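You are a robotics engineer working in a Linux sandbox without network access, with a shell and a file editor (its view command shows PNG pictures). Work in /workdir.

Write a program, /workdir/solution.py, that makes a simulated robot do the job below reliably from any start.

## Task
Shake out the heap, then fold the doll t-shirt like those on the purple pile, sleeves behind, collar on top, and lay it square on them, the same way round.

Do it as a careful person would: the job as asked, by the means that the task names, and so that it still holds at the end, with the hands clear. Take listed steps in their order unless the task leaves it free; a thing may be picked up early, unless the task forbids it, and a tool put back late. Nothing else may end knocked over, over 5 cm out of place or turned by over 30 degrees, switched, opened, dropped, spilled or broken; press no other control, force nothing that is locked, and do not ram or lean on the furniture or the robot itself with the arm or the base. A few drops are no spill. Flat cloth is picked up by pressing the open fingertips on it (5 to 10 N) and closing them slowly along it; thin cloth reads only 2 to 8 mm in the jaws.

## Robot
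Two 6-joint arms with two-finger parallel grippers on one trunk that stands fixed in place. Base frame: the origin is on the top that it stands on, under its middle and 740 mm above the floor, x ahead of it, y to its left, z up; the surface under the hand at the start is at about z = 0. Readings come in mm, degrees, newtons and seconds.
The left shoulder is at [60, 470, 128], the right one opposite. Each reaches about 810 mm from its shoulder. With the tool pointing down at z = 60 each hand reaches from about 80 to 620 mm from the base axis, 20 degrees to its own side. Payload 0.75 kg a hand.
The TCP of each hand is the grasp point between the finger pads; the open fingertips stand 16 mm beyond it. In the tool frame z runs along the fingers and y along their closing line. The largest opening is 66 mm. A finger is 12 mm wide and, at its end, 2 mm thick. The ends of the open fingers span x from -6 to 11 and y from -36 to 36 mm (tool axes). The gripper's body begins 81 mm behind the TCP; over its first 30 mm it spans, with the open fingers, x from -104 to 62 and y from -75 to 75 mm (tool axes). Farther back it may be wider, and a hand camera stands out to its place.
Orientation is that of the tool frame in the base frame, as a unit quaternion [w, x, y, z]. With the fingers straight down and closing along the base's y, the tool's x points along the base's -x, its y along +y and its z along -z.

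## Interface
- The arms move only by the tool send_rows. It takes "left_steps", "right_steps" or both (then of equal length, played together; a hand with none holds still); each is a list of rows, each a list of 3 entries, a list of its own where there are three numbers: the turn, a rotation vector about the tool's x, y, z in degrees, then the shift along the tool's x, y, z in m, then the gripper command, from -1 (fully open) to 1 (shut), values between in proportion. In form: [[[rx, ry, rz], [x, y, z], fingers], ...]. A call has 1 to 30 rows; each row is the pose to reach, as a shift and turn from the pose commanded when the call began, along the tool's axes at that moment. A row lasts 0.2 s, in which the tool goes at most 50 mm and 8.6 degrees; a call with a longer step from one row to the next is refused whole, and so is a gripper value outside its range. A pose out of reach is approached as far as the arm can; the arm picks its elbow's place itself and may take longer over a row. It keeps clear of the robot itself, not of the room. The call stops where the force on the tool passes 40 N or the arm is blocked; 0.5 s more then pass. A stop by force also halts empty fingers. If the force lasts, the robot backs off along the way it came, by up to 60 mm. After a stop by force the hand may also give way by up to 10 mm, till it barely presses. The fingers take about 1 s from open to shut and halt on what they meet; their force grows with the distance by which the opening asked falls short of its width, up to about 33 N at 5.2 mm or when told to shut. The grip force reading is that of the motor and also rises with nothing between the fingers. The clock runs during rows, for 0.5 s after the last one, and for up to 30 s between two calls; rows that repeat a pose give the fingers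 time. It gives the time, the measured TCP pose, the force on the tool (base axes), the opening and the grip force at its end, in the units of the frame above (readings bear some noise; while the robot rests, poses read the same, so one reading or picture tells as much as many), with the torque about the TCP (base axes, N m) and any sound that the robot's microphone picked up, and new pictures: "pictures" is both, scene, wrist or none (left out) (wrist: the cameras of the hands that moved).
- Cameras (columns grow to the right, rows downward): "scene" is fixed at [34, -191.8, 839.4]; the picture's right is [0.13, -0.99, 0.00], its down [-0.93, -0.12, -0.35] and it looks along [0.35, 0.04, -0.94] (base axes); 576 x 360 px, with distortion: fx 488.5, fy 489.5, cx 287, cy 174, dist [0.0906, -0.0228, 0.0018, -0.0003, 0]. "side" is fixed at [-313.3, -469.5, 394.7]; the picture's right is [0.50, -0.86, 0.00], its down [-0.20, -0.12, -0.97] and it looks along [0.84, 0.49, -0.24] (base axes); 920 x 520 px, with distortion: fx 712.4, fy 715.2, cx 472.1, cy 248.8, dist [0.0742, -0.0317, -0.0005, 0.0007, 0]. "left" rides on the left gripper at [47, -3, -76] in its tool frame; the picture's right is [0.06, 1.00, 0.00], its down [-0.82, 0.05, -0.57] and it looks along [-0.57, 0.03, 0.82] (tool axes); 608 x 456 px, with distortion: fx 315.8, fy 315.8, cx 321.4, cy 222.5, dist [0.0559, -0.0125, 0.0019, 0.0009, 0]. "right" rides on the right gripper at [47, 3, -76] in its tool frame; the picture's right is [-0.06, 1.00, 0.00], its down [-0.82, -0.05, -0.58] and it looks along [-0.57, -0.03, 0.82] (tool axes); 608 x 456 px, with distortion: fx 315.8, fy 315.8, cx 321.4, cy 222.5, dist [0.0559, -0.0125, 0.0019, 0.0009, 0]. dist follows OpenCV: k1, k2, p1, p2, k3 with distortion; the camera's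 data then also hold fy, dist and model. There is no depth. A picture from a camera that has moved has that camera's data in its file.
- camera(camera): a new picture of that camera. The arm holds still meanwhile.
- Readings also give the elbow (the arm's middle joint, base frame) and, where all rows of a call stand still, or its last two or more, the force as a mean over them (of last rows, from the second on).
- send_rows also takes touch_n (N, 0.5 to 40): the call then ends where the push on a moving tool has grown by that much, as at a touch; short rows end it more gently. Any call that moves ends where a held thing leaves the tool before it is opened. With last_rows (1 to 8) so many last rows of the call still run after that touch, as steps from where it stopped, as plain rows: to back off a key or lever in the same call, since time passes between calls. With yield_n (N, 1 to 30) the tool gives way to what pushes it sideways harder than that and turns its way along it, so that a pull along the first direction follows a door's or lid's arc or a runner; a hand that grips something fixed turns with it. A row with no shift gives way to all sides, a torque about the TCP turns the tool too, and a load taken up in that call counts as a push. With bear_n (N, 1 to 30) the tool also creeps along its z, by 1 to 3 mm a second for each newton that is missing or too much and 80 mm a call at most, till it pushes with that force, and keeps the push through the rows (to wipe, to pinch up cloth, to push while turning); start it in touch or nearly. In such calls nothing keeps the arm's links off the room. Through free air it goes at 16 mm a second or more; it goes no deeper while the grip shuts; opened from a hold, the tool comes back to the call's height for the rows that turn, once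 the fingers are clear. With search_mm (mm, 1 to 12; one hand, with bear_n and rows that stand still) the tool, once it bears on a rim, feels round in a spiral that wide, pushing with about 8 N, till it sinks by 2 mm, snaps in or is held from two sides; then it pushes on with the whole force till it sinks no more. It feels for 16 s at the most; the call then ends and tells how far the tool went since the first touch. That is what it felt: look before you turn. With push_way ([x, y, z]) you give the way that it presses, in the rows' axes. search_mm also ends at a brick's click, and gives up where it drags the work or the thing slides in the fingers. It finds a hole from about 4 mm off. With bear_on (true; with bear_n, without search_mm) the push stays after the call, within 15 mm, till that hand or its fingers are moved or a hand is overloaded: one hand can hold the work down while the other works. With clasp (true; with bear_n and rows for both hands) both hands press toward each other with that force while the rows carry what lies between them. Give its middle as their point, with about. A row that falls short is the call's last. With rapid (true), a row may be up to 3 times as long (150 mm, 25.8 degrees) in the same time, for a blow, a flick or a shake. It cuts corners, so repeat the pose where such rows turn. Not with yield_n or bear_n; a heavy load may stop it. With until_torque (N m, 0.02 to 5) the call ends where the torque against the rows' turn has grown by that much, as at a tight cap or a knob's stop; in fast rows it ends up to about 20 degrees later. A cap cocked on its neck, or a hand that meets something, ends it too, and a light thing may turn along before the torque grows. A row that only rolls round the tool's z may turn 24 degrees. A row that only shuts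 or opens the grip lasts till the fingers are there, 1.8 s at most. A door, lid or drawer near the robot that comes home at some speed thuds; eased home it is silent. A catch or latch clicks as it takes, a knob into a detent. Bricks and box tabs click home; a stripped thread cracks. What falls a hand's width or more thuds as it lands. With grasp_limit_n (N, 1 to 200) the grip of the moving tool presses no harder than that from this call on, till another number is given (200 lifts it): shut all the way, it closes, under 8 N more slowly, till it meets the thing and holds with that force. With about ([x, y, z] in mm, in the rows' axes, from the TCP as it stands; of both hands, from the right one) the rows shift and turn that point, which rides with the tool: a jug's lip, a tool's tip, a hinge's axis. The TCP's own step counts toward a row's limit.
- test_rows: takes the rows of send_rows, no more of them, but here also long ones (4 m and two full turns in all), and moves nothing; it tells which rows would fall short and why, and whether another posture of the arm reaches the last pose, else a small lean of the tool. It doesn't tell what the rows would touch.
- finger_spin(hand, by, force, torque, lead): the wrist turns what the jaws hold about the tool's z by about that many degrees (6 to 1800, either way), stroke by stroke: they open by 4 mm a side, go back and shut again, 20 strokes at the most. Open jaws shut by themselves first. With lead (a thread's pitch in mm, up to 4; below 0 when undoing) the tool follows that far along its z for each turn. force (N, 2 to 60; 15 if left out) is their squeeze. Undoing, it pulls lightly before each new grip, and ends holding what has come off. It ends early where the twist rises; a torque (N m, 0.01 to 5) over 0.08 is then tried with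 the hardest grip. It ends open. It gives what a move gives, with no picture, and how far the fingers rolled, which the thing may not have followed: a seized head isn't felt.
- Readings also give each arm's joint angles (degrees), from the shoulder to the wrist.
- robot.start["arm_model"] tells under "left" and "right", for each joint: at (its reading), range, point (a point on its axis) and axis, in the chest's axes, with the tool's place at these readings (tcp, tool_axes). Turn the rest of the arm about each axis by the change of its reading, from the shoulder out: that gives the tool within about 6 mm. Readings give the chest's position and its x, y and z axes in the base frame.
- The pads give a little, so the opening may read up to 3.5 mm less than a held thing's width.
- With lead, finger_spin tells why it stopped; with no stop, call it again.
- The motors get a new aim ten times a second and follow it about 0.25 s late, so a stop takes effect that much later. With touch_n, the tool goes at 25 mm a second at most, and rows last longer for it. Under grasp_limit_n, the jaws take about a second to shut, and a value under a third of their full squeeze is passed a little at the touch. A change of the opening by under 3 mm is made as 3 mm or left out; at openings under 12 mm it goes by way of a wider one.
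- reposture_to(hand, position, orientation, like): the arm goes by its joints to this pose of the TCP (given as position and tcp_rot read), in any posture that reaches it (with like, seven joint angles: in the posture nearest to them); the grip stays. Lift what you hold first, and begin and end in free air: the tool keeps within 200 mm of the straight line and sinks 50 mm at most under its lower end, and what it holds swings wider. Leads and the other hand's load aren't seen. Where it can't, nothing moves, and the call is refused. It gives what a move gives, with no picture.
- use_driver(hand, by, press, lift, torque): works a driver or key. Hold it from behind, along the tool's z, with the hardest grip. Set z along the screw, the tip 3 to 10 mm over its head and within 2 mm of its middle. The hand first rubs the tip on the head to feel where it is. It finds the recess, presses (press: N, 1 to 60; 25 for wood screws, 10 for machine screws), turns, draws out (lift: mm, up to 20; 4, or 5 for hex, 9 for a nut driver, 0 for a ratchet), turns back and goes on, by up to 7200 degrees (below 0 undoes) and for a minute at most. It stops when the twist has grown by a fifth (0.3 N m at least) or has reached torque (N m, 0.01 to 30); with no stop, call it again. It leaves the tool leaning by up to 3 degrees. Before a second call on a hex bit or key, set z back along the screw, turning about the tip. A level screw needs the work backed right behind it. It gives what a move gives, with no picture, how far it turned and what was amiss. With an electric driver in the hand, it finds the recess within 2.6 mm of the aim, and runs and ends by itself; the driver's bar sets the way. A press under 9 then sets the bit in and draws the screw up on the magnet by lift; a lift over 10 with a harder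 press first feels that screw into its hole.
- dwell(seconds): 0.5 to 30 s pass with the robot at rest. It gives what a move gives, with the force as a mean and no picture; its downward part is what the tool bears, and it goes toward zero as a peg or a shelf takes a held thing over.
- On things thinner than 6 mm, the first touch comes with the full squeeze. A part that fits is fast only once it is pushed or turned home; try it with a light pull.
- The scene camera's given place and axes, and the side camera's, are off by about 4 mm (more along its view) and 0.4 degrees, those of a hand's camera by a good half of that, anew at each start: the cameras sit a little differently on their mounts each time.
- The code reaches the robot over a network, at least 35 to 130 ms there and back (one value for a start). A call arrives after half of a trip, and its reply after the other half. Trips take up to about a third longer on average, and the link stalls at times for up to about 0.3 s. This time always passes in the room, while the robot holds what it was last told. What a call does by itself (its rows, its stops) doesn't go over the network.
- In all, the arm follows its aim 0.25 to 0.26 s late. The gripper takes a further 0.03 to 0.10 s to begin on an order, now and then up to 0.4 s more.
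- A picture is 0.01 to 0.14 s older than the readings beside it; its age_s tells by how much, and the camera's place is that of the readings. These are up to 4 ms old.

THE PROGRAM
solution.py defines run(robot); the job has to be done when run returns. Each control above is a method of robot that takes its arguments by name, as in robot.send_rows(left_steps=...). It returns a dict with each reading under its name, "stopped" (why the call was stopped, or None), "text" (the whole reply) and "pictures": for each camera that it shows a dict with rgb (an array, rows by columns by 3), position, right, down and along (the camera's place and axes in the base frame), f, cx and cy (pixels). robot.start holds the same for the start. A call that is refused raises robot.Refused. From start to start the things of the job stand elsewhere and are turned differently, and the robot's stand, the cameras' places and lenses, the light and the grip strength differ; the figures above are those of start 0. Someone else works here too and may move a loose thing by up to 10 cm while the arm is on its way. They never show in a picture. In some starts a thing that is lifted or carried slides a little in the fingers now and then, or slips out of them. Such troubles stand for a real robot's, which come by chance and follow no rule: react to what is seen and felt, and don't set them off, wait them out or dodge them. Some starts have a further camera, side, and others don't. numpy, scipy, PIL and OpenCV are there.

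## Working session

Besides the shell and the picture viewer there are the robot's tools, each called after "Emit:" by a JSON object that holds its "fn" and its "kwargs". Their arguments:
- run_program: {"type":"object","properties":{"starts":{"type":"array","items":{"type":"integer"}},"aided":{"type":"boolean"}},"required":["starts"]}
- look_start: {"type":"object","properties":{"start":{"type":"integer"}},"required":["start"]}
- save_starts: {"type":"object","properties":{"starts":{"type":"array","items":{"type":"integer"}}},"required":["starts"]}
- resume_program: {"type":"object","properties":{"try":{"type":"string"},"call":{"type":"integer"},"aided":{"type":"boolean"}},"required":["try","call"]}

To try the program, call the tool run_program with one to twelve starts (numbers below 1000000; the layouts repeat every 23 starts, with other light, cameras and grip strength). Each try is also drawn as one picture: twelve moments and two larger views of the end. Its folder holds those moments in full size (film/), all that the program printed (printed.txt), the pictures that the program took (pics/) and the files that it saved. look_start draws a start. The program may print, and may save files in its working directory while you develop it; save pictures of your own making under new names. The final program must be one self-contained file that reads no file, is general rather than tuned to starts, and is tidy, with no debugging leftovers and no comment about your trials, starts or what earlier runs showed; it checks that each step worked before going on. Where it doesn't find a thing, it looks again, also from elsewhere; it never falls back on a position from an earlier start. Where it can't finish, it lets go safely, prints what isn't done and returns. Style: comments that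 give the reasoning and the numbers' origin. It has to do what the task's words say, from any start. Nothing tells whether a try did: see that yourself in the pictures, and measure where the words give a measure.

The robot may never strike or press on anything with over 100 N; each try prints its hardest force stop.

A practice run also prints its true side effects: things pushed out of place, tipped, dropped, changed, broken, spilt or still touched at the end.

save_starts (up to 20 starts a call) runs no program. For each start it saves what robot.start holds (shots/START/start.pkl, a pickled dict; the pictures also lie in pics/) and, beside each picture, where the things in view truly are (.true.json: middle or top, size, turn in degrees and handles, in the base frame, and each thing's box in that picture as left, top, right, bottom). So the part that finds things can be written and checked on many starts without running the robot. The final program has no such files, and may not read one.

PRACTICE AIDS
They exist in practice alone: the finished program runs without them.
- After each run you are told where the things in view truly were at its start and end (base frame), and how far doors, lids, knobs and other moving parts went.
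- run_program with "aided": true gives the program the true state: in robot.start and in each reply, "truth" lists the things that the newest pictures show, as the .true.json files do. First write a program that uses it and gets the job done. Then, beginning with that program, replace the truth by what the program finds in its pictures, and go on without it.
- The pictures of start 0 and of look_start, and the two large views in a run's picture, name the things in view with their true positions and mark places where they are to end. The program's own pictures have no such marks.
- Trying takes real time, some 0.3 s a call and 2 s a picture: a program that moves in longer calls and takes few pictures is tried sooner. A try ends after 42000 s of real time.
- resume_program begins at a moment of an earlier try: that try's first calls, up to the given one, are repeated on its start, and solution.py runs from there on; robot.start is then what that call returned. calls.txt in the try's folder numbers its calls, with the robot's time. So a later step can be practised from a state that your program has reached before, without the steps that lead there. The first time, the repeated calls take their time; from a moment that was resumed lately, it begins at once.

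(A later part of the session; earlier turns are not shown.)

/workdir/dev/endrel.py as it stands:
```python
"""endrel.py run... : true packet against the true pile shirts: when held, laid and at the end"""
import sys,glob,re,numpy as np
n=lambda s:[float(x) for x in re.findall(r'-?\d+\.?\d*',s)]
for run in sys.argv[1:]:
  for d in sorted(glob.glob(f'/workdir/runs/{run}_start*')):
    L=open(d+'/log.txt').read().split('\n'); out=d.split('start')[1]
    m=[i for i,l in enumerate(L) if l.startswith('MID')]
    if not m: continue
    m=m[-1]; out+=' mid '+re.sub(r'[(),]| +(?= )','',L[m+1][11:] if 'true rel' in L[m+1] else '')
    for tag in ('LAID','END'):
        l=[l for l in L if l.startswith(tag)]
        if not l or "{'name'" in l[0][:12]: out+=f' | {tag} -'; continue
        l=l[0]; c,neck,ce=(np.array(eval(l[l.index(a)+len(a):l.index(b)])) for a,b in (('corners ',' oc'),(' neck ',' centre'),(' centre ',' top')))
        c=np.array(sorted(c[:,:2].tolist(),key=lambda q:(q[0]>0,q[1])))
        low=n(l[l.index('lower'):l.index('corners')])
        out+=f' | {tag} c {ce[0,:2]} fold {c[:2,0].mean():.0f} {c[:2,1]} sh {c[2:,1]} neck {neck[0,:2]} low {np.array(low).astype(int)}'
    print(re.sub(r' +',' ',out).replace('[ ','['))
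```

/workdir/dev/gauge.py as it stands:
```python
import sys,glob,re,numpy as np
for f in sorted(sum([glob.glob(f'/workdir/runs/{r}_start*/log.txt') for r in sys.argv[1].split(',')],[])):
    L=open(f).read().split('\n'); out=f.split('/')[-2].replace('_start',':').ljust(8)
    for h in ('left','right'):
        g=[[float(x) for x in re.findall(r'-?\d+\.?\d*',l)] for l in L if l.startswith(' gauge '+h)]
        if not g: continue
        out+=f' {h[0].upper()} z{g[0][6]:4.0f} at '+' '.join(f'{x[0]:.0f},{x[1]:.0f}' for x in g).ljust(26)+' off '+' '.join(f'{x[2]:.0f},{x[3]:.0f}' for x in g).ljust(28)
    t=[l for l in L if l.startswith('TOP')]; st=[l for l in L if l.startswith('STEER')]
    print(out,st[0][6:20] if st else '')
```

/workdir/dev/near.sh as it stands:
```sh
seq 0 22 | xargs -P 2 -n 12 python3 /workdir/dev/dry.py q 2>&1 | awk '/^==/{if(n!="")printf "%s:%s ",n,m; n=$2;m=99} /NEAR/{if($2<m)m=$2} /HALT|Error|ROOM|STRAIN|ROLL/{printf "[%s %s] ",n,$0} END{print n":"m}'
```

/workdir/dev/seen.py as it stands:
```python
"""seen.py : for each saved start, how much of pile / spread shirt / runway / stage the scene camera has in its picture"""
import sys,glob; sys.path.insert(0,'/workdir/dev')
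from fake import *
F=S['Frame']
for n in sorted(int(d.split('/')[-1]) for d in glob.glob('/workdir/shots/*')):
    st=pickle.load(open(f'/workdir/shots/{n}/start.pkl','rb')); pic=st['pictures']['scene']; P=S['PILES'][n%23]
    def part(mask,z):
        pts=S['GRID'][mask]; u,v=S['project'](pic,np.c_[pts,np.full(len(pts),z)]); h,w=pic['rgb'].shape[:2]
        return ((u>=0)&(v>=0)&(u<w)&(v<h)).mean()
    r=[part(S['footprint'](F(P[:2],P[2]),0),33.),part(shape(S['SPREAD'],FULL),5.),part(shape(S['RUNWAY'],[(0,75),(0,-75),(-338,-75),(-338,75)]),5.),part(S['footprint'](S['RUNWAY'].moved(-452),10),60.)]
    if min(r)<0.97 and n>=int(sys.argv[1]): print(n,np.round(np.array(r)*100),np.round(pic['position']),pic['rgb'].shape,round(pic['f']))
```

```bash
cd /workdir; python3 - <<'E'
import cv2,numpy as np
ims=[cv2.imread(f'shots/{n}/pics/000_scene.png') for n in (252,159,15,241)]
cv2.imwrite('view/a.png',np.vstack([np.hstack(ims[:2]),np.hstack(ims[2:])]))
E
cp dev/main.py dev/main_044.py
```

```text
(no output)
```

View /workdir/view/a.png

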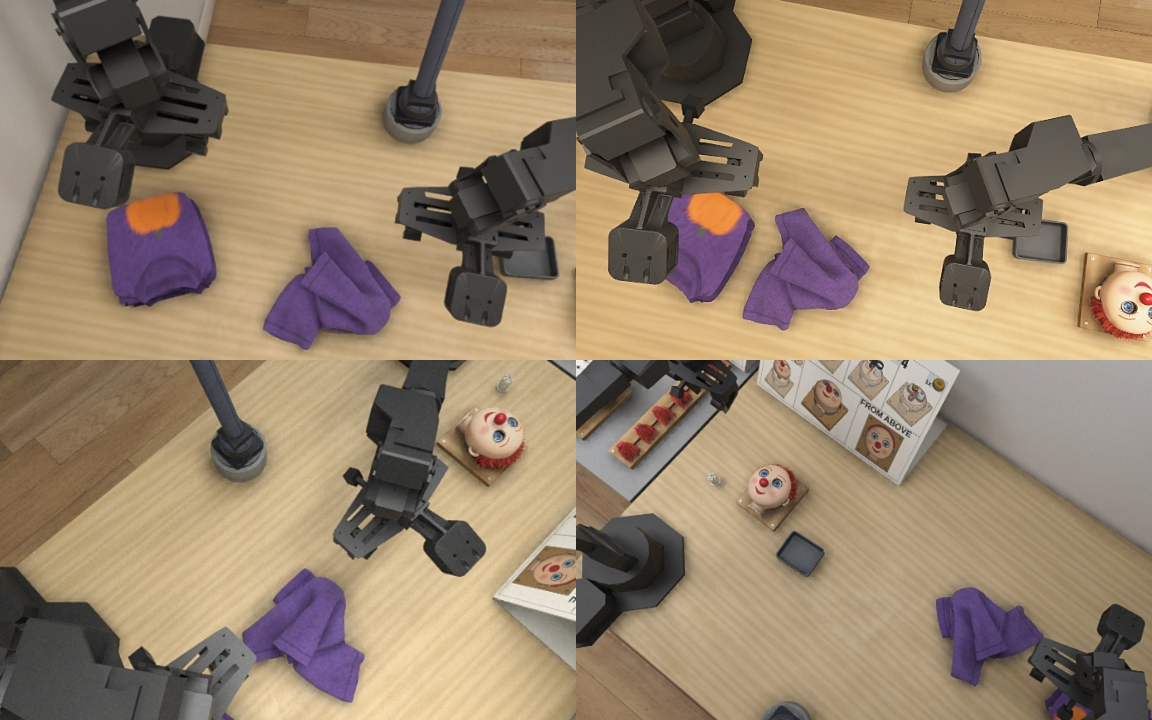

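Emit:
{"fn": "run_program", "kwargs": {"starts": [232,15,134,152,153,159,25,252,241,228,209,224], "aided": true}}

```text
start 232: the program ran to its end; ended at 252 s after 133 calls; force stops 0; side effects: none; picture: runs/045_start232/film.png
truly, at the start (base frame, mm): purple doll t-shirt middle [373.0, -123.0, 21.0], its own corners (two of the hem, then the upper outer ends) [[323.0, -210.0, 2.0], [371.0, -188.0, 21.0], [477.0, -189.0, 3.0], [323.0, -37.0, 1.0]], the middle of its top edge [463.0, -140.0, 8.0], 27% lying open; scrap tray middle [235.0, 200.0, 11.0], turned -86.0 degrees; folded doll t-shirt middle [263.0, -432.0, 30.0], turned -84.0 degrees; folded doll t-shirt middle [273.0, -425.0, 10.0], turned -86.0 degrees; blue eye middle [314.0, 317.0, 64.0], turned -90.0 degrees; blue eye middle [314.0, 353.0, 64.0], turned -90.0 degrees
truly, at the end (base frame, mm): purple doll t-shirt middle [274.0, -443.0, 50.0], its own corners (two of the hem, then the upper outer ends) [[349.0, -389.0, 50.0], [342.0, -482.0, 50.0], [341.0, -449.0, 47.0], [306.0, -462.0, 53.0]], the middle of its top edge [364.0, -430.0, 42.0], 31% lying open; blue eye middle [314.0, 353.0, 64.0], turned -90.0 degrees; blue eye middle [314.0, 317.0, 64.0], turned -90.0 degrees; scrap tray middle [235.0, 200.0, 11.0], turned -86.0 degrees; leaflet middle [589.0, 335.0, 133.0], turned -90.0 degrees; folded doll t-shirt middle [286.0, -437.0, 30.0], turned -87.0 degrees; folded doll t-shirt middle [284.0, -433.0, 10.0], turned -86.0 degrees
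The shirt lies folded on the pile.

start 15: the program ran to its end; ended at 259 s after 147 calls; force stops 0; side effects: none; picture: runs/045_start15/film.png
truly, at the start (base frame, mm): purple doll t-shirt middle [316.0, -135.0, 21.0], its own corners (two of the hem, then the upper outer ends) [[288.0, -232.0, 2.0], [329.0, -199.0, 21.0], [432.0, -175.0, 3.0], [247.0, -63.0, 1.0]], the middle of its top edge [407.0, -131.0, 8.0], 27% lying open; folded doll t-shirt middle [336.0, -401.0, 30.0], turned -84.0 degrees; scrap tray middle [235.0, 200.0, 11.0], turned -86.0 degrees; folded doll t-shirt middle [346.0, -393.0, 10.0], turned -86.0 degrees; blue eye middle [314.0, 317.0, 64.0], turned -90.0 degrees; eye clamp middle [301.0, 335.0, 58.0], turned -90.0 degrees; blue eye middle [314.0, 353.0, 64.0], turned -90.0 degrees
truly, at the end (base frame, mm): purple doll t-shirt middle [326.0, -396.0, 55.0], its own corners (two of the hem, then the upper outer ends) [[397.0, -333.0, 42.0], [400.0, -411.0, 50.0], [363.0, -360.0, 45.0], [363.0, -424.0, 57.0]], the middle of its top edge [413.0, -381.0, 42.0], 26% lying open; blue eye middle [314.0, 353.0, 64.0], turned -90.0 degrees; eye clamp middle [301.0, 335.0, 58.0], turned -90.0 degrees; blue eye middle [314.0, 317.0, 64.0], turned -90.0 degrees; scrap tray middle [235.0, 200.0, 11.0], turned -86.0 degrees; leaflet middle [589.0, 335.0, 133.0], turned -90.0 degrees; folded doll t-shirt middle [337.0, -383.0, 30.0], turned -82.0 degrees; folded doll t-shirt middle [338.0, -379.0, 10.0], turned -81.0 degrees
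The shirt lies folded on the pile.

start 134: the program ran to its end; ended at 294 s after 138 calls; force stops 0; side effects: none; picture: runs/045_start134/film.png
truly, at the start (base frame, mm): purple doll t-shirt middle [358.0, -210.0, 21.0], its own corners (two of the hem, then the upper outer ends) [[308.0, -297.0, 2.0], [356.0, -275.0, 21.0], [462.0, -276.0, 3.0], [309.0, -123.0, 1.0]], the middle of its top edge [448.0, -227.0, 8.0], 27% lying open; blue eye middle [314.0, 353.0, 64.0], turned -90.0 degrees; blue eye middle [314.0, 317.0, 64.0], turned -90.0 degrees; leaflet middle [589.0, 335.0, 133.0], turned -90.0 degrees; scrap tray middle [235.0, 200.0, 11.0], turned -86.0 degrees; folded doll t-shirt middle [444.0, -480.0, 30.0], turned -62.0 degrees; folded doll t-shirt middle [449.0, -470.0, 10.0], turned -65.0 degrees
truly, at the end (base frame, mm): purple doll t-shirt middle [449.0, -481.0, 52.0], its own corners (two of the hem, then the upper outer ends) [[491.0, -406.0, 45.0], [516.0, -488.0, 45.0], [483.0, -429.0, 48.0], [486.0, -489.0, 51.0]], the middle of its top edge [520.0, -430.0, 25.0], 28% lying open; blue eye middle [314.0, 353.0, 64.0], turned -90.0 degrees; blue eye middle [314.0, 317.0, 64.0], turned -90.0 degrees; scrap tray middle [235.0, 200.0, 11.0], turned -86.0 degrees; leaflet middle [589.0, 335.0, 133.0], turned -90.0 degrees; folded doll t-shirt middle [428.0, -475.0, 30.0], turned -70.0 degrees; folded doll t-shirt middle [426.0, -472.0, 10.0], turned -69.0 degrees
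The shirt lies folded on the pile.

start 152: the program ran to its end; ended at 308 s after 165 calls; force stops 0; side effects: none; picture: runs/045_start152/film.png
truly, at the start (base frame, mm): purple doll t-shirt middle [361.0, -126.0, 21.0], its own corners (two of the hem, then the upper outer ends) [[334.0, -223.0, 2.0], [375.0, -190.0, 21.0], [477.0, -165.0, 3.0], [291.0, -55.0, 1.0]], the middle of its top edge [452.0, -121.0, 8.0], 27% lying open; blue eye middle [314.0, 353.0, 64.0], turned -90.0 degrees; blue eye middle [314.0, 317.0, 64.0], turned -90.0 degrees; leaflet middle [589.0, 335.0, 133.0], turned -90.0 degrees; folded doll t-shirt middle [405.0, -473.0, 30.0], turned -120.0 degrees; scrap tray middle [235.0, 200.0, 11.0], turned -86.0 degrees; folded doll t-shirt middle [413.0, -474.0, 10.0], turned -123.0 degrees
truly, at the end (base frame, mm): purple doll t-shirt middle [382.0, -469.0, 53.0], its own corners (two of the hem, then the upper outer ends) [[461.0, -496.0, 45.0], [390.0, -541.0, 50.0], [421.0, -459.0, 50.0], [398.0, -488.0, 49.0]], the middle of its top edge [462.0, -521.0, 42.0], 30% lying open; blue eye middle [314.0, 353.0, 64.0], turned -90.0 degrees; blue eye middle [314.0, 317.0, 64.0], turned -90.0 degrees; scrap tray middle [235.0, 200.0, 11.0], turned -86.0 degrees; leaflet middle [589.0, 335.0, 133.0], turned -90.0 degrees; folded doll t-shirt middle [394.0, -466.0, 30.0], turned -123.0 degrees; folded doll t-shirt middle [388.0, -467.0, 10.0], turned -122.0 degrees
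The shirt lies folded on the pile.

start 153: the program ran to its end; ended at 267 s after 149 calls; force stops 0; side effects: none; picture: runs/045_start153/film.png
truly, at the start (base frame, mm): purple doll t-shirt middle [316.0, -135.0, 21.0], its own corners (two of the hem, then the upper outer ends) [[288.0, -232.0, 2.0], [329.0, -199.0, 21.0], [432.0, -175.0, 3.0], [247.0, -63.0, 1.0]], the middle of its top edge [407.0, -130.0, 8.0], 27% lying open; folded doll t-shirt middle [336.0, -401.0, 30.0], turned -83.0 degrees; folded doll t-shirt middle [346.0, -393.0, 10.0], turned -86.0 degrees; scrap tray middle [235.0, 200.0, 11.0], turned -86.0 degrees; blue eye middle [314.0, 317.0, 64.0], turned -90.0 degrees; blue eye middle [314.0, 353.0, 64.0], turned -90.0 degrees
truly, at the end (base frame, mm): purple doll t-shirt middle [331.0, -408.0, 53.0], its own corners (two of the hem, then the upper outer ends) [[404.0, -353.0, 46.0], [412.0, -403.0, 50.0], [351.0, -369.0, 49.0], [361.0, -431.0, 53.0]], the middle of its top edge [418.0, -396.0, 51.0], 27% lying open; blue eye middle [314.0, 353.0, 64.0], turned -90.0 degrees; blue eye middle [314.0, 317.0, 64.0], turned -90.0 degrees; scrap tray middle [235.0, 200.0, 11.0], turned -86.0 degrees; leaflet middle [589.0, 335.0, 133.0], turned -90.0 degrees; folded doll t-shirt middle [341.0, -395.0, 30.0], turned -85.0 degrees; folded doll t-shirt middle [342.0, -394.0, 10.0], turned -86.0 degrees
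The shirt lies folded on the pile.

start 159: the program ran to its end; ended at 284 s after 156 calls; force stops 0; side effects: none; picture: runs/045_start159/film.png
truly, at the start (base frame, mm): purple doll t-shirt middle [416.0, -178.0, 21.0], its own corners (two of the hem, then the upper outer ends) [[342.0, -246.0, 2.0], [394.0, -240.0, 21.0], [494.0, -273.0, 3.0], [395.0, -81.0, 1.0]], the middle of its top edge [496.0, -222.0, 8.0], 27% lying open; scrap tray middle [285.0, 200.0, 11.0], turned -86.0 degrees; folded doll t-shirt middle [393.0, -377.0, 30.0], turned -109.0 degrees; blue eye middle [364.0, 317.0, 64.0], turned -90.0 degrees; folded doll t-shirt middle [401.0, -383.0, 10.0], turned -112.0 degrees; eye clamp middle [351.0, 335.0, 58.0], turned -90.0 degrees; blue eye middle [364.0, 353.0, 64.0], turned -90.0 degrees
truly, at the end (base frame, mm): purple doll t-shirt middle [388.0, -388.0, 53.0], its own corners (two of the hem, then the upper outer ends) [[451.0, -384.0, 42.0], [433.0, -414.0, 46.0], [440.0, -384.0, 48.0], [413.0, -429.0, 53.0]], the middle of its top edge [476.0, -432.0, 27.0], 28% lying open; blue eye middle [364.0, 353.0, 64.0], turned -90.0 degrees; eye clamp middle [351.0, 335.0, 58.0], turned -90.0 degrees; blue eye middle [364.0, 317.0, 64.0], turned -90.0 degrees; scrap tray middle [285.0, 200.0, 11.0], turned -86.0 degrees; folded doll t-shirt middle [394.0, -371.0, 30.0], turned -114.0 degrees; folded doll t-shirt middle [390.0, -380.0, 10.0], turned -110.0 degrees
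Not done: the collar is off the middle

start 25: the program ran to its end; ended at 273 s after 146 calls; force stops 0; side effects: none; picture: runs/045_start25/film.png
truly, at the start (base frame, mm): purple doll t-shirt middle [373.0, -123.0, 21.0], its own corners (two of the hem, then the upper outer ends) [[323.0, -210.0, 2.0], [371.0, -188.0, 21.0], [477.0, -189.0, 3.0], [323.0, -37.0, 1.0]], the middle of its top edge [463.0, -140.0, 8.0], 27% lying open; folded doll t-shirt middle [263.0, -432.0, 30.0], turned -84.0 degrees; folded doll t-shirt middle [273.0, -425.0, 10.0], turned -86.0 degrees; scrap tray middle [235.0, 200.0, 11.0], turned -86.0 degrees
truly, at the end (base frame, mm): purple doll t-shirt middle [256.0, -428.0, 51.0], its own corners (two of the hem, then the upper outer ends) [[320.0, -402.0, 50.0], [323.0, -463.0, 49.0], [318.0, -425.0, 48.0], [303.0, -455.0, 54.0]], the middle of its top edge [348.0, -419.0, 42.0], 30% lying open; folded doll t-shirt middle [269.0, -420.0, 30.0], turned -86.0 degrees; folded doll t-shirt middle [270.0, -419.0, 10.0], turned -86.0 degrees
The shirt lies folded on the pile.

start 252: the program ran to its end; ended at 153 s after 61 calls; force stops 0; side effects: none; picture: runs/045_start252/film.png
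truly, at the start (base frame, mm): purple doll t-shirt middle [342.0, -105.0, 21.0], its own corners (two of the hem, then the upper outer ends) [[256.0, -156.0, 2.0], [309.0, -160.0, 21.0], [400.0, -213.0, 3.0], [342.0, -5.0, 1.0]], the middle of its top edge [412.0, -164.0, 8.0], 26% lying open; scrap tray middle [235.0, 200.0, 11.0], turned -86.0 degrees; folded doll t-shirt middle [307.0, -406.0, 30.0], turned -66.0 degrees; folded doll t-shirt middle [313.0, -394.0, 10.0], turned -69.0 degrees
truly, at the end (base frame, mm): purple doll t-shirt middle [364.0, -9.0, 9.0], its own corners (two of the hem, then the upper outer ends) [[219.0, -54.0, 10.0], [464.0, -130.0, 3.0], [535.0, -43.0, 5.0], [176.0, 61.0, 4.0]], the middle of its top edge [384.0, 29.0, 15.0], 49% lying open; folded doll t-shirt middle [307.0, -406.0, 30.0], turned -66.0 degrees; folded doll t-shirt middle [313.0, -394.0, 10.0], turned -69.0 degrees; scrap tray middle [235.0, 200.0, 11.0], turned -86.0 degrees; leaflet middle [589.0, 335.0, 133.0], turned -90.0 degrees
Not done: the shirt is not folded, as it does not lie face up

start 241: the program ran to its end; ended at 426 s after 237 calls; force stops 1, the hardest at 40 N; side effects: doll pile was pushed out of place; picture: runs/045_start241/film.png
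truly, at the start (base frame, mm): purple doll t-shirt middle [390.0, -195.0, 21.0], its own corners (two of the hem, then the upper outer ends) [[303.0, -243.0, 2.0], [355.0, -250.0, 21.0], [445.0, -305.0, 3.0], [393.0, -95.0, 1.0]], the middle of its top edge [459.0, -256.0, 8.0], 26% lying open; blue eye middle [364.0, 353.0, 64.0], turned -90.0 degrees; eye clamp middle [351.0, 335.0, 58.0], turned -90.0 degrees; blue eye middle [364.0, 317.0, 64.0], turned -90.0 degrees; folded doll t-shirt middle [390.0, -464.0, 30.0], turned -111.0 degrees; folded doll t-shirt middle [398.0, -469.0, 10.0], turned -114.0 degrees; leaflet middle [639.0, 335.0, 133.0], turned -90.0 degrees; scrap tray middle [285.0, 200.0, 11.0], turned -86.0 degrees
truly, at the end (base frame, mm): purple doll t-shirt middle [313.0, -340.0, 52.0], its own corners (two of the hem, then the upper outer ends) [[369.0, -386.0, 54.0], [302.0, -428.0, 48.0], [318.0, -376.0, 45.0], [315.0, -392.0, 52.0]], the middle of its top edge [349.0, -425.0, 42.0], 30% lying open; blue eye middle [364.0, 353.0, 64.0], turned -90.0 degrees; blue eye middle [364.0, 317.0, 64.0], turned -90.0 degrees; folded doll t-shirt middle [323.0, -345.0, 30.0], turned -151.0 degrees; folded doll t-shirt middle [327.0, -352.0, 10.0], turned -149.0 degrees; scrap tray middle [285.0, 200.0, 11.0], turned -86.0 degrees; leaflet middle [639.0, 335.0, 133.0], turned -90.0 degrees
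Not done: the pile is not back in its place, as the pile could not be pushed into place

start 228: the program ran to its end; ended at 277 s after 146 calls; force stops 0; side effects: none; picture: runs/045_start228/film.png
truly, at the start (base frame, mm): purple doll t-shirt middle [416.0, -178.0, 21.0], its own corners (two of the hem, then the upper outer ends) [[341.0, -246.0, 2.0], [394.0, -240.0, 21.0], [494.0, -273.0, 3.0], [395.0, -81.0, 1.0]], the middle of its top edge [496.0, -222.0, 8.0], 27% lying open; folded doll t-shirt middle [393.0, -378.0, 30.0], turned -109.0 degrees; folded doll t-shirt middle [401.0, -383.0, 10.0], turned -112.0 degrees; scrap tray middle [285.0, 200.0, 11.0], turned -86.0 degrees; blue eye middle [364.0, 317.0, 64.0], turned -90.0 degrees; leaflet middle [639.0, 335.0, 133.0], turned -90.0 degrees
truly, at the end (base frame, mm): purple doll t-shirt middle [375.0, -392.0, 52.0], its own corners (two of the hem, then the upper outer ends) [[462.0, -364.0, 43.0], [429.0, -420.0, 49.0], [434.0, -392.0, 47.0], [403.0, -437.0, 54.0]], the middle of its top edge [464.0, -425.0, 39.0], 30% lying open; blue eye middle [364.0, 317.0, 64.0], turned -90.0 degrees; scrap tray middle [285.0, 200.0, 11.0], turned -86.0 degrees; leaflet middle [639.0, 335.0, 133.0], turned -90.0 degrees; folded doll t-shirt middle [380.0, -382.0, 30.0], turned -114.0 degrees; folded doll t-shirt middle [376.0, -390.0, 10.0], turned -112.0 degrees
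The shirt lies folded on the pile.

start 209: the program ran to its end; ended at 250 s after 129 calls; force stops 0; side effects: none; picture: runs/045_start209/film.png
truly, at the start (base frame, mm): purple doll t-shirt middle [373.0, -123.0, 21.0], its own corners (two of the hem, then the upper outer ends) [[323.0, -210.0, 2.0], [371.0, -188.0, 21.0], [477.0, -189.0, 3.0], [323.0, -37.0, 1.0]], the middle of its top edge [463.0, -140.0, 8.0], 27% lying open; blue eye middle [314.0, 353.0, 64.0], turned -90.0 degrees; blue eye middle [314.0, 317.0, 64.0], turned -90.0 degrees; leaflet middle [589.0, 335.0, 133.0], turned -90.0 degrees; folded doll t-shirt middle [263.0, -432.0, 30.0], turned -84.0 degrees; folded doll t-shirt middle [273.0, -425.0, 10.0], turned -86.0 degrees; scrap tray middle [235.0, 200.0, 11.0], turned -86.0 degrees
truly, at the end (base frame, mm): purple doll t-shirt middle [269.0, -423.0, 54.0], its own corners (two of the hem, then the upper outer ends) [[329.0, -389.0, 49.0], [331.0, -435.0, 49.0], [301.0, -401.0, 48.0], [308.0, -450.0, 53.0]], the middle of its top edge [364.0, -427.0, 42.0], 27% lying open; blue eye middle [314.0, 353.0, 64.0], turned -90.0 degrees; blue eye middle [314.0, 317.0, 64.0], turned -90.0 degrees; scrap tray middle [235.0, 200.0, 11.0], turned -86.0 degrees; leaflet middle [589.0, 335.0, 133.0], turned -90.0 degrees; folded doll t-shirt middle [284.0, -423.0, 30.0], turned -91.0 degrees; folded doll t-shirt middle [283.0, -424.0, 10.0], turned -90.0 degrees
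The shirt lies folded on the pile.

start 224: the program ran to its end; ended at 260 s after 131 calls; force stops 0; side effects: none; picture: runs/045_start224/film.png
truly, at the start (base frame, mm): purple doll t-shirt middle [285.0, -181.0, 21.0], its own corners (two of the hem, then the upper outer ends) [[215.0, -253.0, 2.0], [266.0, -244.0, 21.0], [368.0, -272.0, 3.0], [258.0, -85.0, 1.0]], the middle of its top edge [368.0, -220.0, 8.0], 27% lying open; folded doll t-shirt middle [312.0, -421.0, 30.0], turned -98.0 degrees; scrap tray middle [235.0, 200.0, 11.0], turned -86.0 degrees; folded doll t-shirt middle [320.0, -426.0, 10.0], turned -101.0 degrees; blue eye middle [314.0, 317.0, 64.0], turned -90.0 degrees; blue eye middle [314.0, 353.0, 64.0], turned -90.0 degrees
truly, at the end (base frame, mm): purple doll t-shirt middle [292.0, -421.0, 52.0], its own corners (two of the hem, then the upper outer ends) [[371.0, -397.0, 45.0], [348.0, -468.0, 50.0], [314.0, -442.0, 59.0], [326.0, -423.0, 45.0]], the middle of its top edge [385.0, -436.0, 42.0], 30% lying open; blue eye middle [314.0, 353.0, 64.0], turned -90.0 degrees; blue eye middle [314.0, 317.0, 64.0], turned -90.0 degrees; scrap tray middle [235.0, 200.0, 11.0], turned -86.0 degrees; leaflet middle [589.0, 335.0, 133.0], turned -90.0 degrees; folded doll t-shirt middle [313.0, -418.0, 30.0], turned -100.0 degrees; folded doll t-shirt middle [312.0, -425.0, 10.0], turned -100.0 degrees
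The shirt lies folded on the pile.
```

```bash
cd /workdir; python3 dev/gauge.py 045; python3 dev/endrel.py 045;  for s in 134 159; do echo "== $s"; sed -n '/^lying.*/,$p' runs/045_start$s/log.txt | grep -vE '^(  e |   tilt| down|  at|LOOK|  plan)' | tail -n +9 | cut -c1-200 | head -48; done
```

```text
045:134  L z  13 at -2,40 3,41                 off 1,-4 2,-11                   R z   8 at -3,-45                     off -5,-7                        [102 -13  -4] 
045:15   L z  16 at -11,45 5,53 2,58 4,56      off 11,-3 8,-13 9,-25 7,-32      R z   6 at -21,-31 -6,-50 -4,-52      off 8,15 6,16 7,15               [103 -23  -5] 
045:152  L z  10 at 17,42 5,40                 off -18,2 -16,3                  R z   7 at 3,-47 -5,-49               off -11,6 -11,7                  [107 -12  -3] 
045:153  L z  16 at -9,40 6,48 3,50 4,48       off 13,4 11,-6 12,-15 11,-20     R z   8 at -6,-45 -0,-47 -6,-44 -2,-44 off 14,7 13,5 14,3 13,1          [102 -28  -3] 
045:159  L z  16 at -8,39 -0,44 6,45           off 6,4 8,-5 5,-8                R z   9 at -8,-48 1,-45 -2,-44        off 4,-1 -0,-2 -1,-3             [ 99 -40  -8] 
045:209  L z   9 at -10,40 11,40 3,40          off 9,-0 4,-4 4,-4               R z   3 at -2,-48                     off -2,-2                        [102 -10  -3] 
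045:224  L z  11 at 6,38 3,41                  off -10,8 -8,4                   R z   4 at 3,-50 -7,-46 -1,-46        off -15,8 -14,6 -17,4            [ 98 -12  -1] 
045:228  L z  17 at -4,38 6,42 5,43            off 2,4 -0,-1 -2,-2              R z   9 at -6,-48 1,-47 -1,-44 -4,-46 off 2,4 -2,3 -5,2 -5,1           [ 91 -26 -16] 
045:232  L z  10 at -7,51 3,50                 off 13,0 12,-3                   R z   4 at -3,-57                     off 9,-2                         [101   1   1] 
045:241  L z   7 at 1,43 6,42 3,42             off 8,6 5,8 6,8                  R z  12 at 4,-52 -5,-54               off 13,0 13,3                    [103 -12  -1] 
045:25   L z   9 at -8,42 3,44                 off 2,7 3,5                      R z   4 at -0,-55 -2,-50              off -4,3 -6,4                    [100  -5  -1] 
045:252  
134 mid [[-27 -3 -9] [-1 -7 -2]] | LAID - | END c [18 -13] fold -60 [-87 38] sh [-70 79] neck [102 11] low [-1 4 1]
15 mid [[1 -3 1] [4 -7 2]] | LAID - | END c [-13 -11] fold -90 [-68 31] sh [-83 78] neck [76 -9] low [2 4 1]
152 mid [[-7 4 1] [-3 2 1]] | LAID - | END c [-8 -9] fold -82 [-70 65] sh [-78 64] neck [87 -9] low [-4 -4 1]
153 mid [[3 2 0] [12 -1 -1]] | LAID - | END c [-11 -12] fold -80 [-77 45] sh [-85 88] neck [77 -8] low [1 1 -1]
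159 mid [[-19 2 -5] [-1 -0 0]] | LAID - | END c [1 -18] fold -78 [-84 41] sh [-85 53] neck [100 -22] low [0 -10 4]
209 mid [[-5 -4 0] [3 -6 0]] | LAID - | END c [-15 0] fold -90 [-67 58] sh [-69 64] neck [80 -3] low [-1 -1 1]
224 mid [[-6 4 1] [1 4 0]] | LAID - | END c [-20 -7] fold -94 [-71 65] sh [-95 69] neck [74 -5] low [0 -7 0]
228 mid [[-7 3 -3] [8 2 1]] | LAID - | END c [-1 -11] fold -75 [-85 49] sh [-78 77] neck [94 -5] low [0 -9 2]
232 mid [[1 -7 3] [6 -9 2]] | LAID - | END c [-12 -5] fold -88 [-75 73] sh [-102 78] neck [78 3] low [-2 4 1]
241 mid [[4 -2 -3] [6 -5 -1]] | LAID - | END -
25 mid [[-10 0 1] [-1 -1 2]] | LAID - | END c [-14 -7] fold -91 [-70 62] sh [-102 79] neck [79 -5] low [1 1 0]
== 134
tucked t=119.8 | l [442  27  15] e=[-1 -4 -2] w=3.7 | r [ 355 -249   18] e=[-1  1  1] w=3.7
lying [400  88] 74.0 2.4 | [ 295 -243] 74.0 2.3 | 72.4 347.6
 grasp [('left', ([315,  71]), -108, ([-2, -5])), ('right', ([ 236, -206]), 72, ([2, 5]))]
 offset left [-0 -8] 99.3
 offset right [ -4 -10] 100.0
pinch t=142.8 | l [317  60   4] e=[ 1 -6  7] w=4.1 | r [ 232 -216    3] e=[5 3 7] w=3.7
 from [-44  74] [-331   66]
tucked t=148.5 | l [310  63  18] e=[ 1 -5  1] w=3.7 | r [ 227 -221   20] e=[ 3 -1  3] w=3.7
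lying [379  84] 77.4 2.5 | [ 267 -242] 68.4 2.3 | 71.1 344.6
slid t=166.3 | l [595 -22  19] e=[-12  -9   7] w=29.6 | r [ 400 -117    3] e=[0 1 7] w=29.9
lying [644   7] 31.0 2.6 | [ 335 -144] 27.0 2.8 | 26.1 344.4
PILE
PILE [ 434 -471] 25.0 2.6 1.0
  true rel [([  5, -13,   3]), ([14, -6,  0])]
PILE [ 320 -293] 56.0 3.8 1.0
  true rel [([-7, -2,  1]), ([ -2, -10,   1])]
  off [12 -1 -1] with [ -4 -10] 0.0
PILE [ 240 -193] 29.0 3.6 1.0
  off [ 1 -2  1] with [ -4 -10] 0.6
BROUGHT 1.0 [ 7 -2  3] 207.5
 grasp [('left', ([468, -40]), -64, ([ 13, -27])), ('right', ([ 500, -120]), -64, ([-11,  22]))]
 offset right [-4 -6] 98.9
 gauge left at [-2 40] offset [ 1 -4] was [-4 -7] 13.1
 gauge right at [ -3 -45] offset [-5 -7] was [-6 -4] 8.3
 gauge left at [ 3 41] offset [  2 -11] was [ 1 -4] 12.6
pinch t=229.4 | l [471 -54  12] e=[-8 -6  7] w=4.1 | r [ 499 -125    8] e=[2 2 7] w=7.1
 band -67.5 67.5 grips [ 3 41] [ -3 -45] mid -5.0 z 12.6 8.2 closed [([-3, 37]), ([ -1, -43])]
MID 0.0
  true rel [([-27,  -3,  -9]), ([-1, -7, -2])]
STEER [102 -13  -4] 3.9 3.3
HELD pile [ 217 -209] 20.0 lower [([27, -0,  7])] corners [[-30, 51, 68], [-32, -81, 74], [123, -83, 37], [110, 71, 44]] oc [[101, 39, 40], [91, -39, 44], [86, 22, 48], [63, -31, 55]] neck [[117, -2, 
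 force [-1  7  1] [ 88  50   0  47 -28  54  41]
dragged t=239.5 | l [ 160 -198   63] e=[-4  5 -9] w=3.7 | r [ 197 -282   59] e=[ 1  0 -6] w=6.8
 roll [7, 7] ends [([-74,  45]), ([-75, -50])]
TOP [101 -15   0] 3.4 [-95 -95] [101  81] in [ 227 -200] 29.0
LAID {'name': 'purple doll t-shirt', 'centre': [237.0, -217.0, 53.0], 'corners': [[145.0, -192.0, 67.0], [193.0, -309.0, 62.0], [347.0, -250.0, 44.0], [279.0, -111.0, 50.0]], 'top_z': 77.0, 'own_corne
OVER -14.8
slid t=253.4 | r [ 254 -187   48] e=[ 8 -7  7] w=59.2
TOP [104  -1   4] 2.9 [-95 -89] [100  81] in [ 227 -200] 29.0
LAID {'name': 'purple doll t-shirt', 'centre': [236.0, -214.0, 52.0], 'corners': [[142.0, -193.0, 66.0], [194.0, -307.0, 53.0], [348.0, -233.0, 42.0], [272.0, -104.0, 54.0]], 'top_z': 77.0, 'own_corne
SLID 14.5
PILE [ 256 -174] 34.0 2.5 1.0
PILE
PILE [ 426 -468] 33.0 5.4 1.0
  true rel [([ -3,  -7, -13]), ([ -3,  -3, -12])]
  off [-11   5  13] with [-1 -9] 0.0
BROUGHT 1.0 [-6  6  8] 291.1
END pile [ 428 -475] 20.0 lower [([-1,  4,  1])] corners [[-65, 38, 66], [-54, -87, 53], [115, -70, 39], [87, 79, 53]] oc [[83, 43, 45], [78, -42, 45], [67, 24, 48], [50, -33, 51]] neck [[102, 11, 25]
== 159
tucked t=73.5 | l [428  31  19] e=[-1 -3  2] w=3.6 | r [ 356 -249   18] e=[-1  0  1] w=3.9
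lying [388  87] 76.9 1.8 | [ 297 -248] 73.9 2.0 | 74.7 347.3
 grasp [('left', ([306,  62]), -105, ([-1, -5])), ('right', ([ 237, -213]), 75, ([1, 5]))]
 offset left [-6 -2] 98.7
 offset right [-2 -8] 90.6
pinch t=95.2 | l [297  60   6] e=[-1 -5  7] w=3.9 | r [ 236 -221    3] e=[5 2 7] w=3.9
 from [-44  74] [-331   66]
tucked t=100.9 | l [296  65  21] e=[ 2 -4  4] w=3.6 | r [ 229 -226   21] e=[ 2 -1  4] w=3.6
lying [371  82] 80.7 2.0 | [ 278 -248] 72.7 3.3 | 74.3 342.4
slid t=118.9 | l [597 -21  21] e=[-10  -8   7] w=29.4 | r [ 399 -118    5] e=[-1  0  7] w=30.0
 fill [656  12] [ 10 -24] 0.4
lying [637   4] 34.0 2.8 | [ 343 -145] 27.0 4.6 | 26.8 330.0
PILE [ 396 -373] -19.0 2.7 1.0
  true rel [([-2, -4,  0]), ([ 8, -7, -3])]
PILE [ 269 -364] 10.0 3.7 1.0
  true rel [([-5, -2,  0]), ([ 4,  7, -3])]
  off [  1 -10   8] with [-2 -8] 0.0
PILE [ 245 -206] 23.0 3.3 1.0
  off [  5 -11  -2] with [-3 -8] -4.0
BROUGHT 1.0 [ -1 -11  -4] 158.4
 grasp [('left', ([459, -40]), -63, ([ 14, -27])), ('right', ([ 492, -120]), -63, ([-11,  22]))]
 offset right [-0 -0] 99.5
 gauge left at [-8 39] offset [6 4] was [-6  1] 15.7
 gauge right at [ -8 -48] offset [ 4 -1] was [0 0] 9.0
 gauge left at [-0 44] offset [ 8 -5] was [6 4] 14.8
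 gauge right at [  1 -45] offset [-0 -2] was [ 4 -1] 8.8
 gauge left at [ 6 45] offset [ 5 -8] was [ 8 -5] 14.9
 gauge right at [ -2 -44] offset [-1 -3] was [-0 -2] 9.1
pinch t=193.1 | l [464 -48  13] e=[-8 -6  7] w=3.3 | r [ 494 -117    8] e=[1 1 7] w=5.1
 band -64.9 64.9 grips [ 6 45] [ -2 -44] mid 1.0 z 14.9 9.1 closed [([-1, 39]), ([  0, -42])]
MID -19.1
  true rel [([-19,   2,  -5]), ([-1, -0,  0])]
STEER [ 99 -40  -8] 3.2 8.0
HELD pile [ 227 -212] 18.0 lower [([19, -1,  5])] corners [[-34, 46, 69], [-35, -79, 87], [117, -97, 35], [108, 43, 25]] oc [[86, 9, 42], [80, -29, 48], [76, 5, 47], [65, -49, 54]] neck [[110, -41, 12
 force [ 0 12  1] [ 88  51   0  45 -22  55  37]
dragged t=202.7 | l [ 150 -201   60] e=[ -2   4 -11] w=3.3 | r [ 185 -288   60] e=[ 2  0 -4] w=5.1
 roll [7, 4] ends [([-91,  50]), ([-87, -48])]
TOP [ 96 -36  -6] 3.4 [-95 -99] [98 76] in [ 236 -210] 23.0
LAID {'name': 'purple doll t-shirt', 'centre': [233.0, -231.0, 53.0], 'corners': [[139.0, -197.0, 49.0], [176.0, -313.0, 64.0], [345.0, -272.0, 46.0], [295.0, -140.0, 46.0]], 'top_z': 74.0, 'own_corne
OVER -32.7
slid t=214.9 | r [ 270 -203   51] e=[ 2 -5  7] w=60.0
TOP [ 95 -28  -4] 2.3 [-95 -86] [95 76] in [ 239 -209] 23.0
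LAID {'name': 'purple doll t-shirt', 'centre': [234.0, -227.0, 53.0], 'corners': [[138.0, -197.0, 49.0], [182.0, -313.0, 66.0], [347.0, -258.0, 41.0], [295.0, -133.0, 47.0]], 'top_z': 72.0, 'own_corne
SLID 6.6
PILE [ 264 -188] 31.0 1.9 1.0
PILE [ 309 -342] -4.0 2.9 1.0
  true rel [([-12,   1,  -7]), ([-15,  -7,  -4])]
  off [12  4 14] with [ 0 -3] 0.0
```

```bash
cd /workdir; python3 dev/topu.py 045 232,15,134,152,153,159,25,241,228,209,224 0.8 4 last 2>&1 | tail -3
```

```text
(no output)
```

View /workdir/view/a.png

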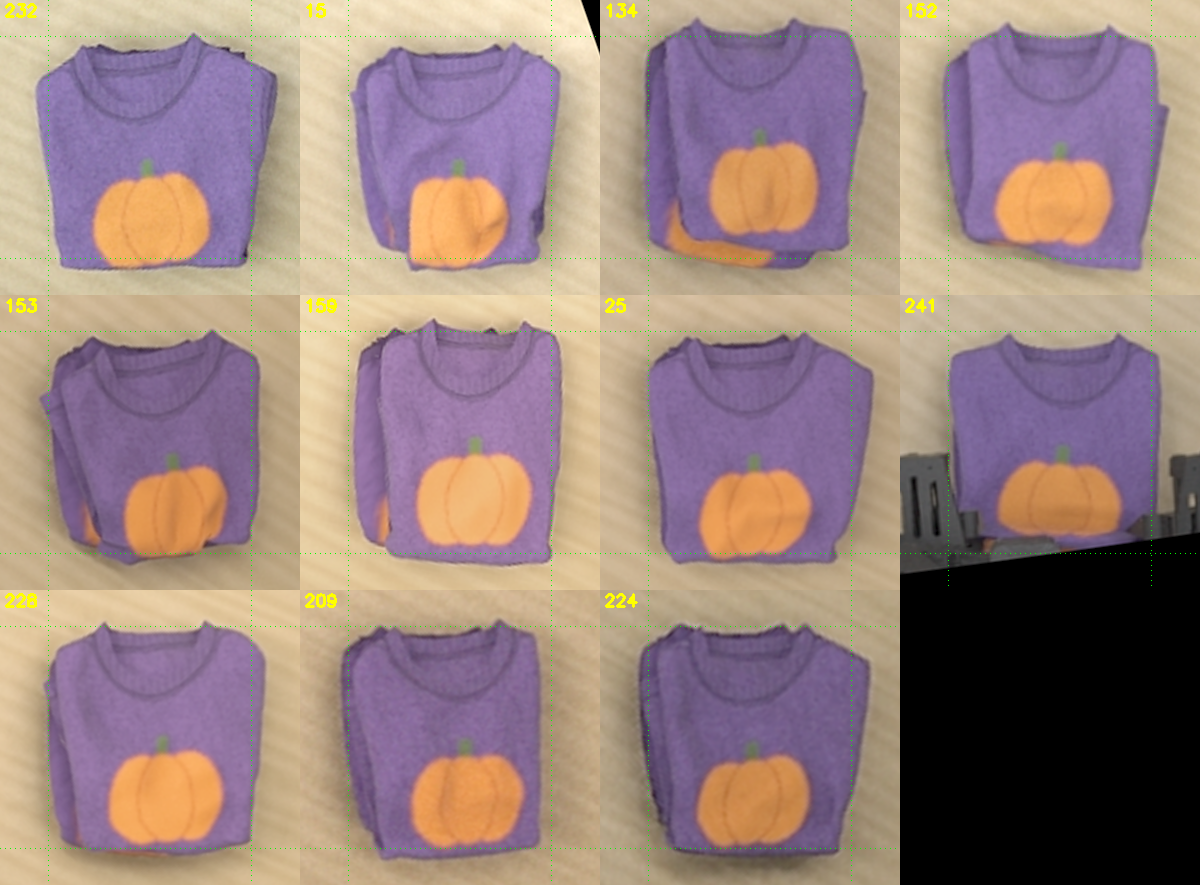

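```bash
cd /workdir; cut -c1-210 runs/045_start252/log.txt | head -60; echo; sed -n '/^SLID/,$p' runs/045_start241/log.txt | grep -vE '^(   tilt)' | cut -c1-170; ls runs/045_start134/pics/*png | xargs -n1 basename | tr '\n' ' '; echo;  ls runs/045_start252/pics/*png | xargs -n1 basename | tr '\n' ' '
```

```text
PILE [ 309 -400] 23.0 4.5 1.0
  true rel [([-4, -4,  1]), ([ 6,  4, -2])]
LOOK oc [[256, -156, 2], [309, -160, 21], [400, -213, 3], [342, -5, 1]] neck [412, -164, 8] open 26.0 top 62.0
 grasp [('left', ([326, -20]), -49, ([ 10, -11])), ('right', ([ 404, -190]), -19, ([ 0, -0]))]
 offset left [-0  2] 96.7
 offset right [ 2 -8] 94.3
pinch t=24.2 | l [329 -17   3] e=[ 3 -5  7] w=5.5 | r [ 406 -196    1] e=[2 4 7] w=4.6
shaken t=35.0 | l [322 125 366] e=[  2  -2 -14] w=5.2 | r [ 322 -210  377] e=[ 2  7 -3] w=4.1
laid t=41.1 | l [152  53   8] e=[ 2  1 -4] w=4.9 | r [490 -35   8] e=[ 0  5 -4] w=4.1
LOOK oc [[180, -66, 2], [429, -133, 5], [510, -61, 25], [159, 59, 2]] neck [371, 73, 2] open 56.0 top 31.0
lying [369  83] 76.0 2.0 | [ 305 -104] 75.0 4.3 | 71.0 197.0
LOOK oc [[180, -66, 2], [429, -133, 5], [510, -61, 25], [159, 59, 2]] neck [371, 73, 2] open 56.0 top 31.0
 fill [436 -84] [ -4 -10] 1.0
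 grasp [('left', ([186,  50]), -135, ([-4, -4])), ('right', ([502, -32]), -5, ([20, -2]))]
 offset left [-2  4] 98.1
 offset right [ 10 -22] 92.3
pinch t=75.6 | l [187  52   4] e=[ 5 -3  7] w=4.9 | r [516 -53   4] e=[5 0 7] w=4.1
shaken t=86.0 | l [319 122 376] e=[-1 -5 -4] w=4.6 | r [ 315 -206  372] e=[-5 11 -8] w=3.8
laid t=92.2 | l [165  58  12] e=[15  7  0] w=4.6 | r [471 -23   9] e=[-19  17  -3] w=3.5
LOOK oc [[197, -17, 2], [438, -97, 4], [527, -46, 34], [168, 54, 2]] neck [377, 49, 15] open 46.0 top 36.0
lying [365  84] 71.0 3.3 | [366 -74] 74.0 4.5 | 90.5 157.7
LOOK oc [[197, -17, 2], [438, -97, 4], [527, -46, 34], [168, 54, 2]] neck [377, 49, 15] open 46.0 top 36.0
 fill [434 -68] [ -4 -12] 1.0
 grasp [('left', ([188,  46]), -8, ([ 5, -1])), ('right', ([516, -18]), 42, ([15, 13]))]
 offset left [2 2] 99.3
 offset right [ 12 -20] 89.5
pinch t=126.3 | l [191  53   2] e=[ 5 -1  7] w=3.8 | r [535 -43   3] e=[7 1 7] w=4.6
shaken t=136.5 | l [322 125 377] e=[ 2 -2 -3] w=3.5 | r [ 324 -214  365] e=[  4   3 -15] w=4.3
laid t=142.7 | l [155  55  16] e=[4 4 4] w=3.5 | r [488 -33   6] e=[-2  6 -6] w=3.2
LOOK oc [[219, -54, 10], [464, -130, 3], [535, -43, 5], [176, 61, 4]] neck [384, 29, 15] open 49.0 top 32.0
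lying [367  68] 68.0 3.3 | [ 369 -103] 75.0 4.6 | 90.8 171.0
HALT it does not lie face up

SLID 0.0
 down [4 0 2]
  e [ 1 -2  4] 8.1
PILE [ 291 -140] 38.0 5.6 1.0
  plan 634.3 [(3, 69, 5), (3, 275, -72)]
 down [5 1 2]
  e [ 2 -0 -4] 12.8
  e [-0  1  0] 12.4
PILE [ 347 -189] 45.0 5.7 1.0
  off [ 5 -5  2] with [11  8] 0.0
  plan 486.8 [(3, 272, -76)]
 down [4 1 1]
  e [0 1 6] 9.7
  e [-8 14  7] 10.8
  e [-6 22  7] 17.6
  e [-1 20  7] 22.4
  e [ 4 19  6] 29.2
   TEXT stopped in row 4 (right hand): the force on the tool passed  [-3 -1 -0] [ 464 -345   16]
  e [ 6 10 -7] 3.0
PILE [ 372 -400] 59.0 4.5 0.7
  true rel [([ -8, -16, -94]), ([ -7,  -5, -94])]
  off [-40  19  90] with [ 8 11] -1.1
  plan 843.6 [(3, 97, -14), (1, 136, -38), (3, 115, -34)]
 down [3 2 1]
  e [-1  1  4] 7.5
  e [-1  1  0] 7.9
PILE [ 453 -451] 60.0 4.7 0.8
  true rel [([ -7, -23, -96]), ([ -6, -13, -95])]
  off [ 1  2 16] with [ 8 11] -1.1
  plan 825.9 [(3, 35, -5), (1, 181, -52), (3, 136, -30)]
 down [2 3 3]
  e [-2  5  3] 8.2
PILE [ 478 -465] 58.0 4.3 0.7
  true rel [([ -6, -28, -94]), ([ -8, -17, -92])]
  off [-1  7  3] with [ 9 10] -5.1
  plan 688.7 [(1, 162, -48), (3, 118, -35)]
 down [1 1 6]
  e [ 2 -6 -0] 13.7
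  e [ 2 -4  0] 12.7
  e [ 1 -2  0] 11.7
  e [-0  3 -0] 8.4
PILE [ 397 -318] -85.0 5.6 1.0
  true rel [([-25,  13,   4]), ([-12,  21,   6])]
  off [ -4  10 -94] with [13  7] -7.0
  plan 567.8 [(3, 97, 22), (0, 126, 33)]
 down [ 3 -0  1]
  e [ 1 -1 -3] 14.0
  e [1 1 2] 12.9
PILE [ 309 -325] 32.0 4.5 0.7
  true rel [([  1,  -4, -94]), ([  1, -16, -93])]
  off [-23  15  95] with [14  1] -3.0
  plan 821.6 [(3, 136, -41), (1, 29, -7), (0, 41, -12)]
 down [4 2 4]
  e [-1  1  1] 4.0
  e [-1  4  4] 6.2
  e [0 2 0] 7.8
  e [ 1  3 -0] 2.6
PILE [ 362 -464] 15.0 3.6 0.4
  true rel [([ -1, -11, -94]), ([  5, -12, -90])]
PILE [ 365 -473] -87.0 6.4 1.0
  true rel [([ 2, -2,  8]), ([ 2,  5, 12])]
  off [ 21 -16 -78] with [ 7 -3] -7.0
  plan 891.3 [(2, 97, 29), (0, 88, 26)]
 down [2 3 2]
  e [-1  2  5] 6.3
  e [0 1 1] 8.2
  e [ 0 -0  1] 9.1
PILE [ 337 -379] 27.0 3.9 0.6
  true rel [([ -1,  -4, -93]), ([  1, -11, -90])]
PILE [ 338 -381] -73.0 5.3 1.0
  true rel [([ 2, -0,  7]), ([10,  3, 10])]
  off [  0   1 -15] with [8 5] -3.0
  plan 635.8 [(2, 35, 5), (0, 119, 36)]
 down [2 2 3]
  e [1 1 3] 8.9
PILE [ 321 -338] 27.0 4.2 0.7
  true rel [([ -1,  -7, -88]), ([ -1, -15, -86])]
  off [-10  -1  95] with [8 5] 1.0
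HALT the pile could not be pushed into place
000_left.png 000_right.png 000_scene.png 000_side.png 002_scene.png 004_right.png 007_scene.png 009_right.png 035_scene.png 040_scene.png 042_left.png 043_right.png 057_scene.png 059_left.png 060_right.png 073_scene.png 078_scene.png 079_side.png 081_scene.png 083_right.png 094_scene.png 103_scene.png 105_right.png 110_left.png 111_right.png 117_left.png 123_side.png 126_side.png 128_scene.png 130_side.png 133_scene.png 134_side.png 138_scene.png 139_side.png 145_scene.png 156_scene.png 158_right.png 160_scene.png 161_side.png 
000_left.png 000_right.png 000_scene.png 000_side.png 002_scene.png 004_scene.png 006_left.png 007_right.png 025_scene.png 027_scene.png 029_right.png 033_left.png 034_right.png 051_scene.png 053_scene.png 055_right.png 059_left.png 060_right.png 077_scene.png 
```

```bash
cd /workdir; ls runs/045_start241/pics/*png | xargs -n1 basename | tr '\n' ' ' | cut -c250-900; echo; ls runs/045_start159/pics/*png | xargs -n1 basename | tr '\n' ' '; echo; grep -E '^(MID|STEER|TOP|OVER)' runs/045_start241/log.txt
```

```text
4_right.png 077_scene.png 082_scene.png 083_side.png 085_scene.png 087_right.png 096_scene.png 098_right.png 107_scene.png 109_right.png 117_scene.png 119_right.png 126_scene.png 128_right.png 136_scene.png 143_scene.png 145_right.png 150_left.png 151_right.png 158_left.png 159_right.png 164_left.png 170_side.png 173_side.png 175_scene.png 177_side.png 180_scene.png 181_side.png 187_scene.png 194_scene.png 206_scene.png 213_scene.png 219_scene.png 228_scene.png 235_scene.png 244_scene.png 246_right.png 254_scene.png 256_right.png 262_scene.png 

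000_left.png 000_right.png 000_scene.png 000_side.png 002_scene.png 004_scene.png 006_left.png 007_right.png 024_scene.png 029_scene.png 031_left.png 032_right.png 046_scene.png 048_left.png 049_right.png 063_scene.png 069_scene.png 071_left.png 073_side.png 076_scene.png 085_scene.png 094_scene.png 096_right.png 102_left.png 103_right.png 109_left.png 110_right.png 117_left.png 118_right.png 124_side.png 127_side.png 129_scene.png 131_side.png 134_scene.png 135_side.png 139_scene.png 140_side.png 147_scene.png 157_scene.png 163_scene.png 170_scene.png 177_scene.png 179_scene.png 180_side.png 
MID 0.0
STEER [103 -12  -1] 3.4 2.9
TOP [70 -4  0] 2.9 [-94 -87] [70 83] in [ 258 -178] 30.0
OVER -5.0
```

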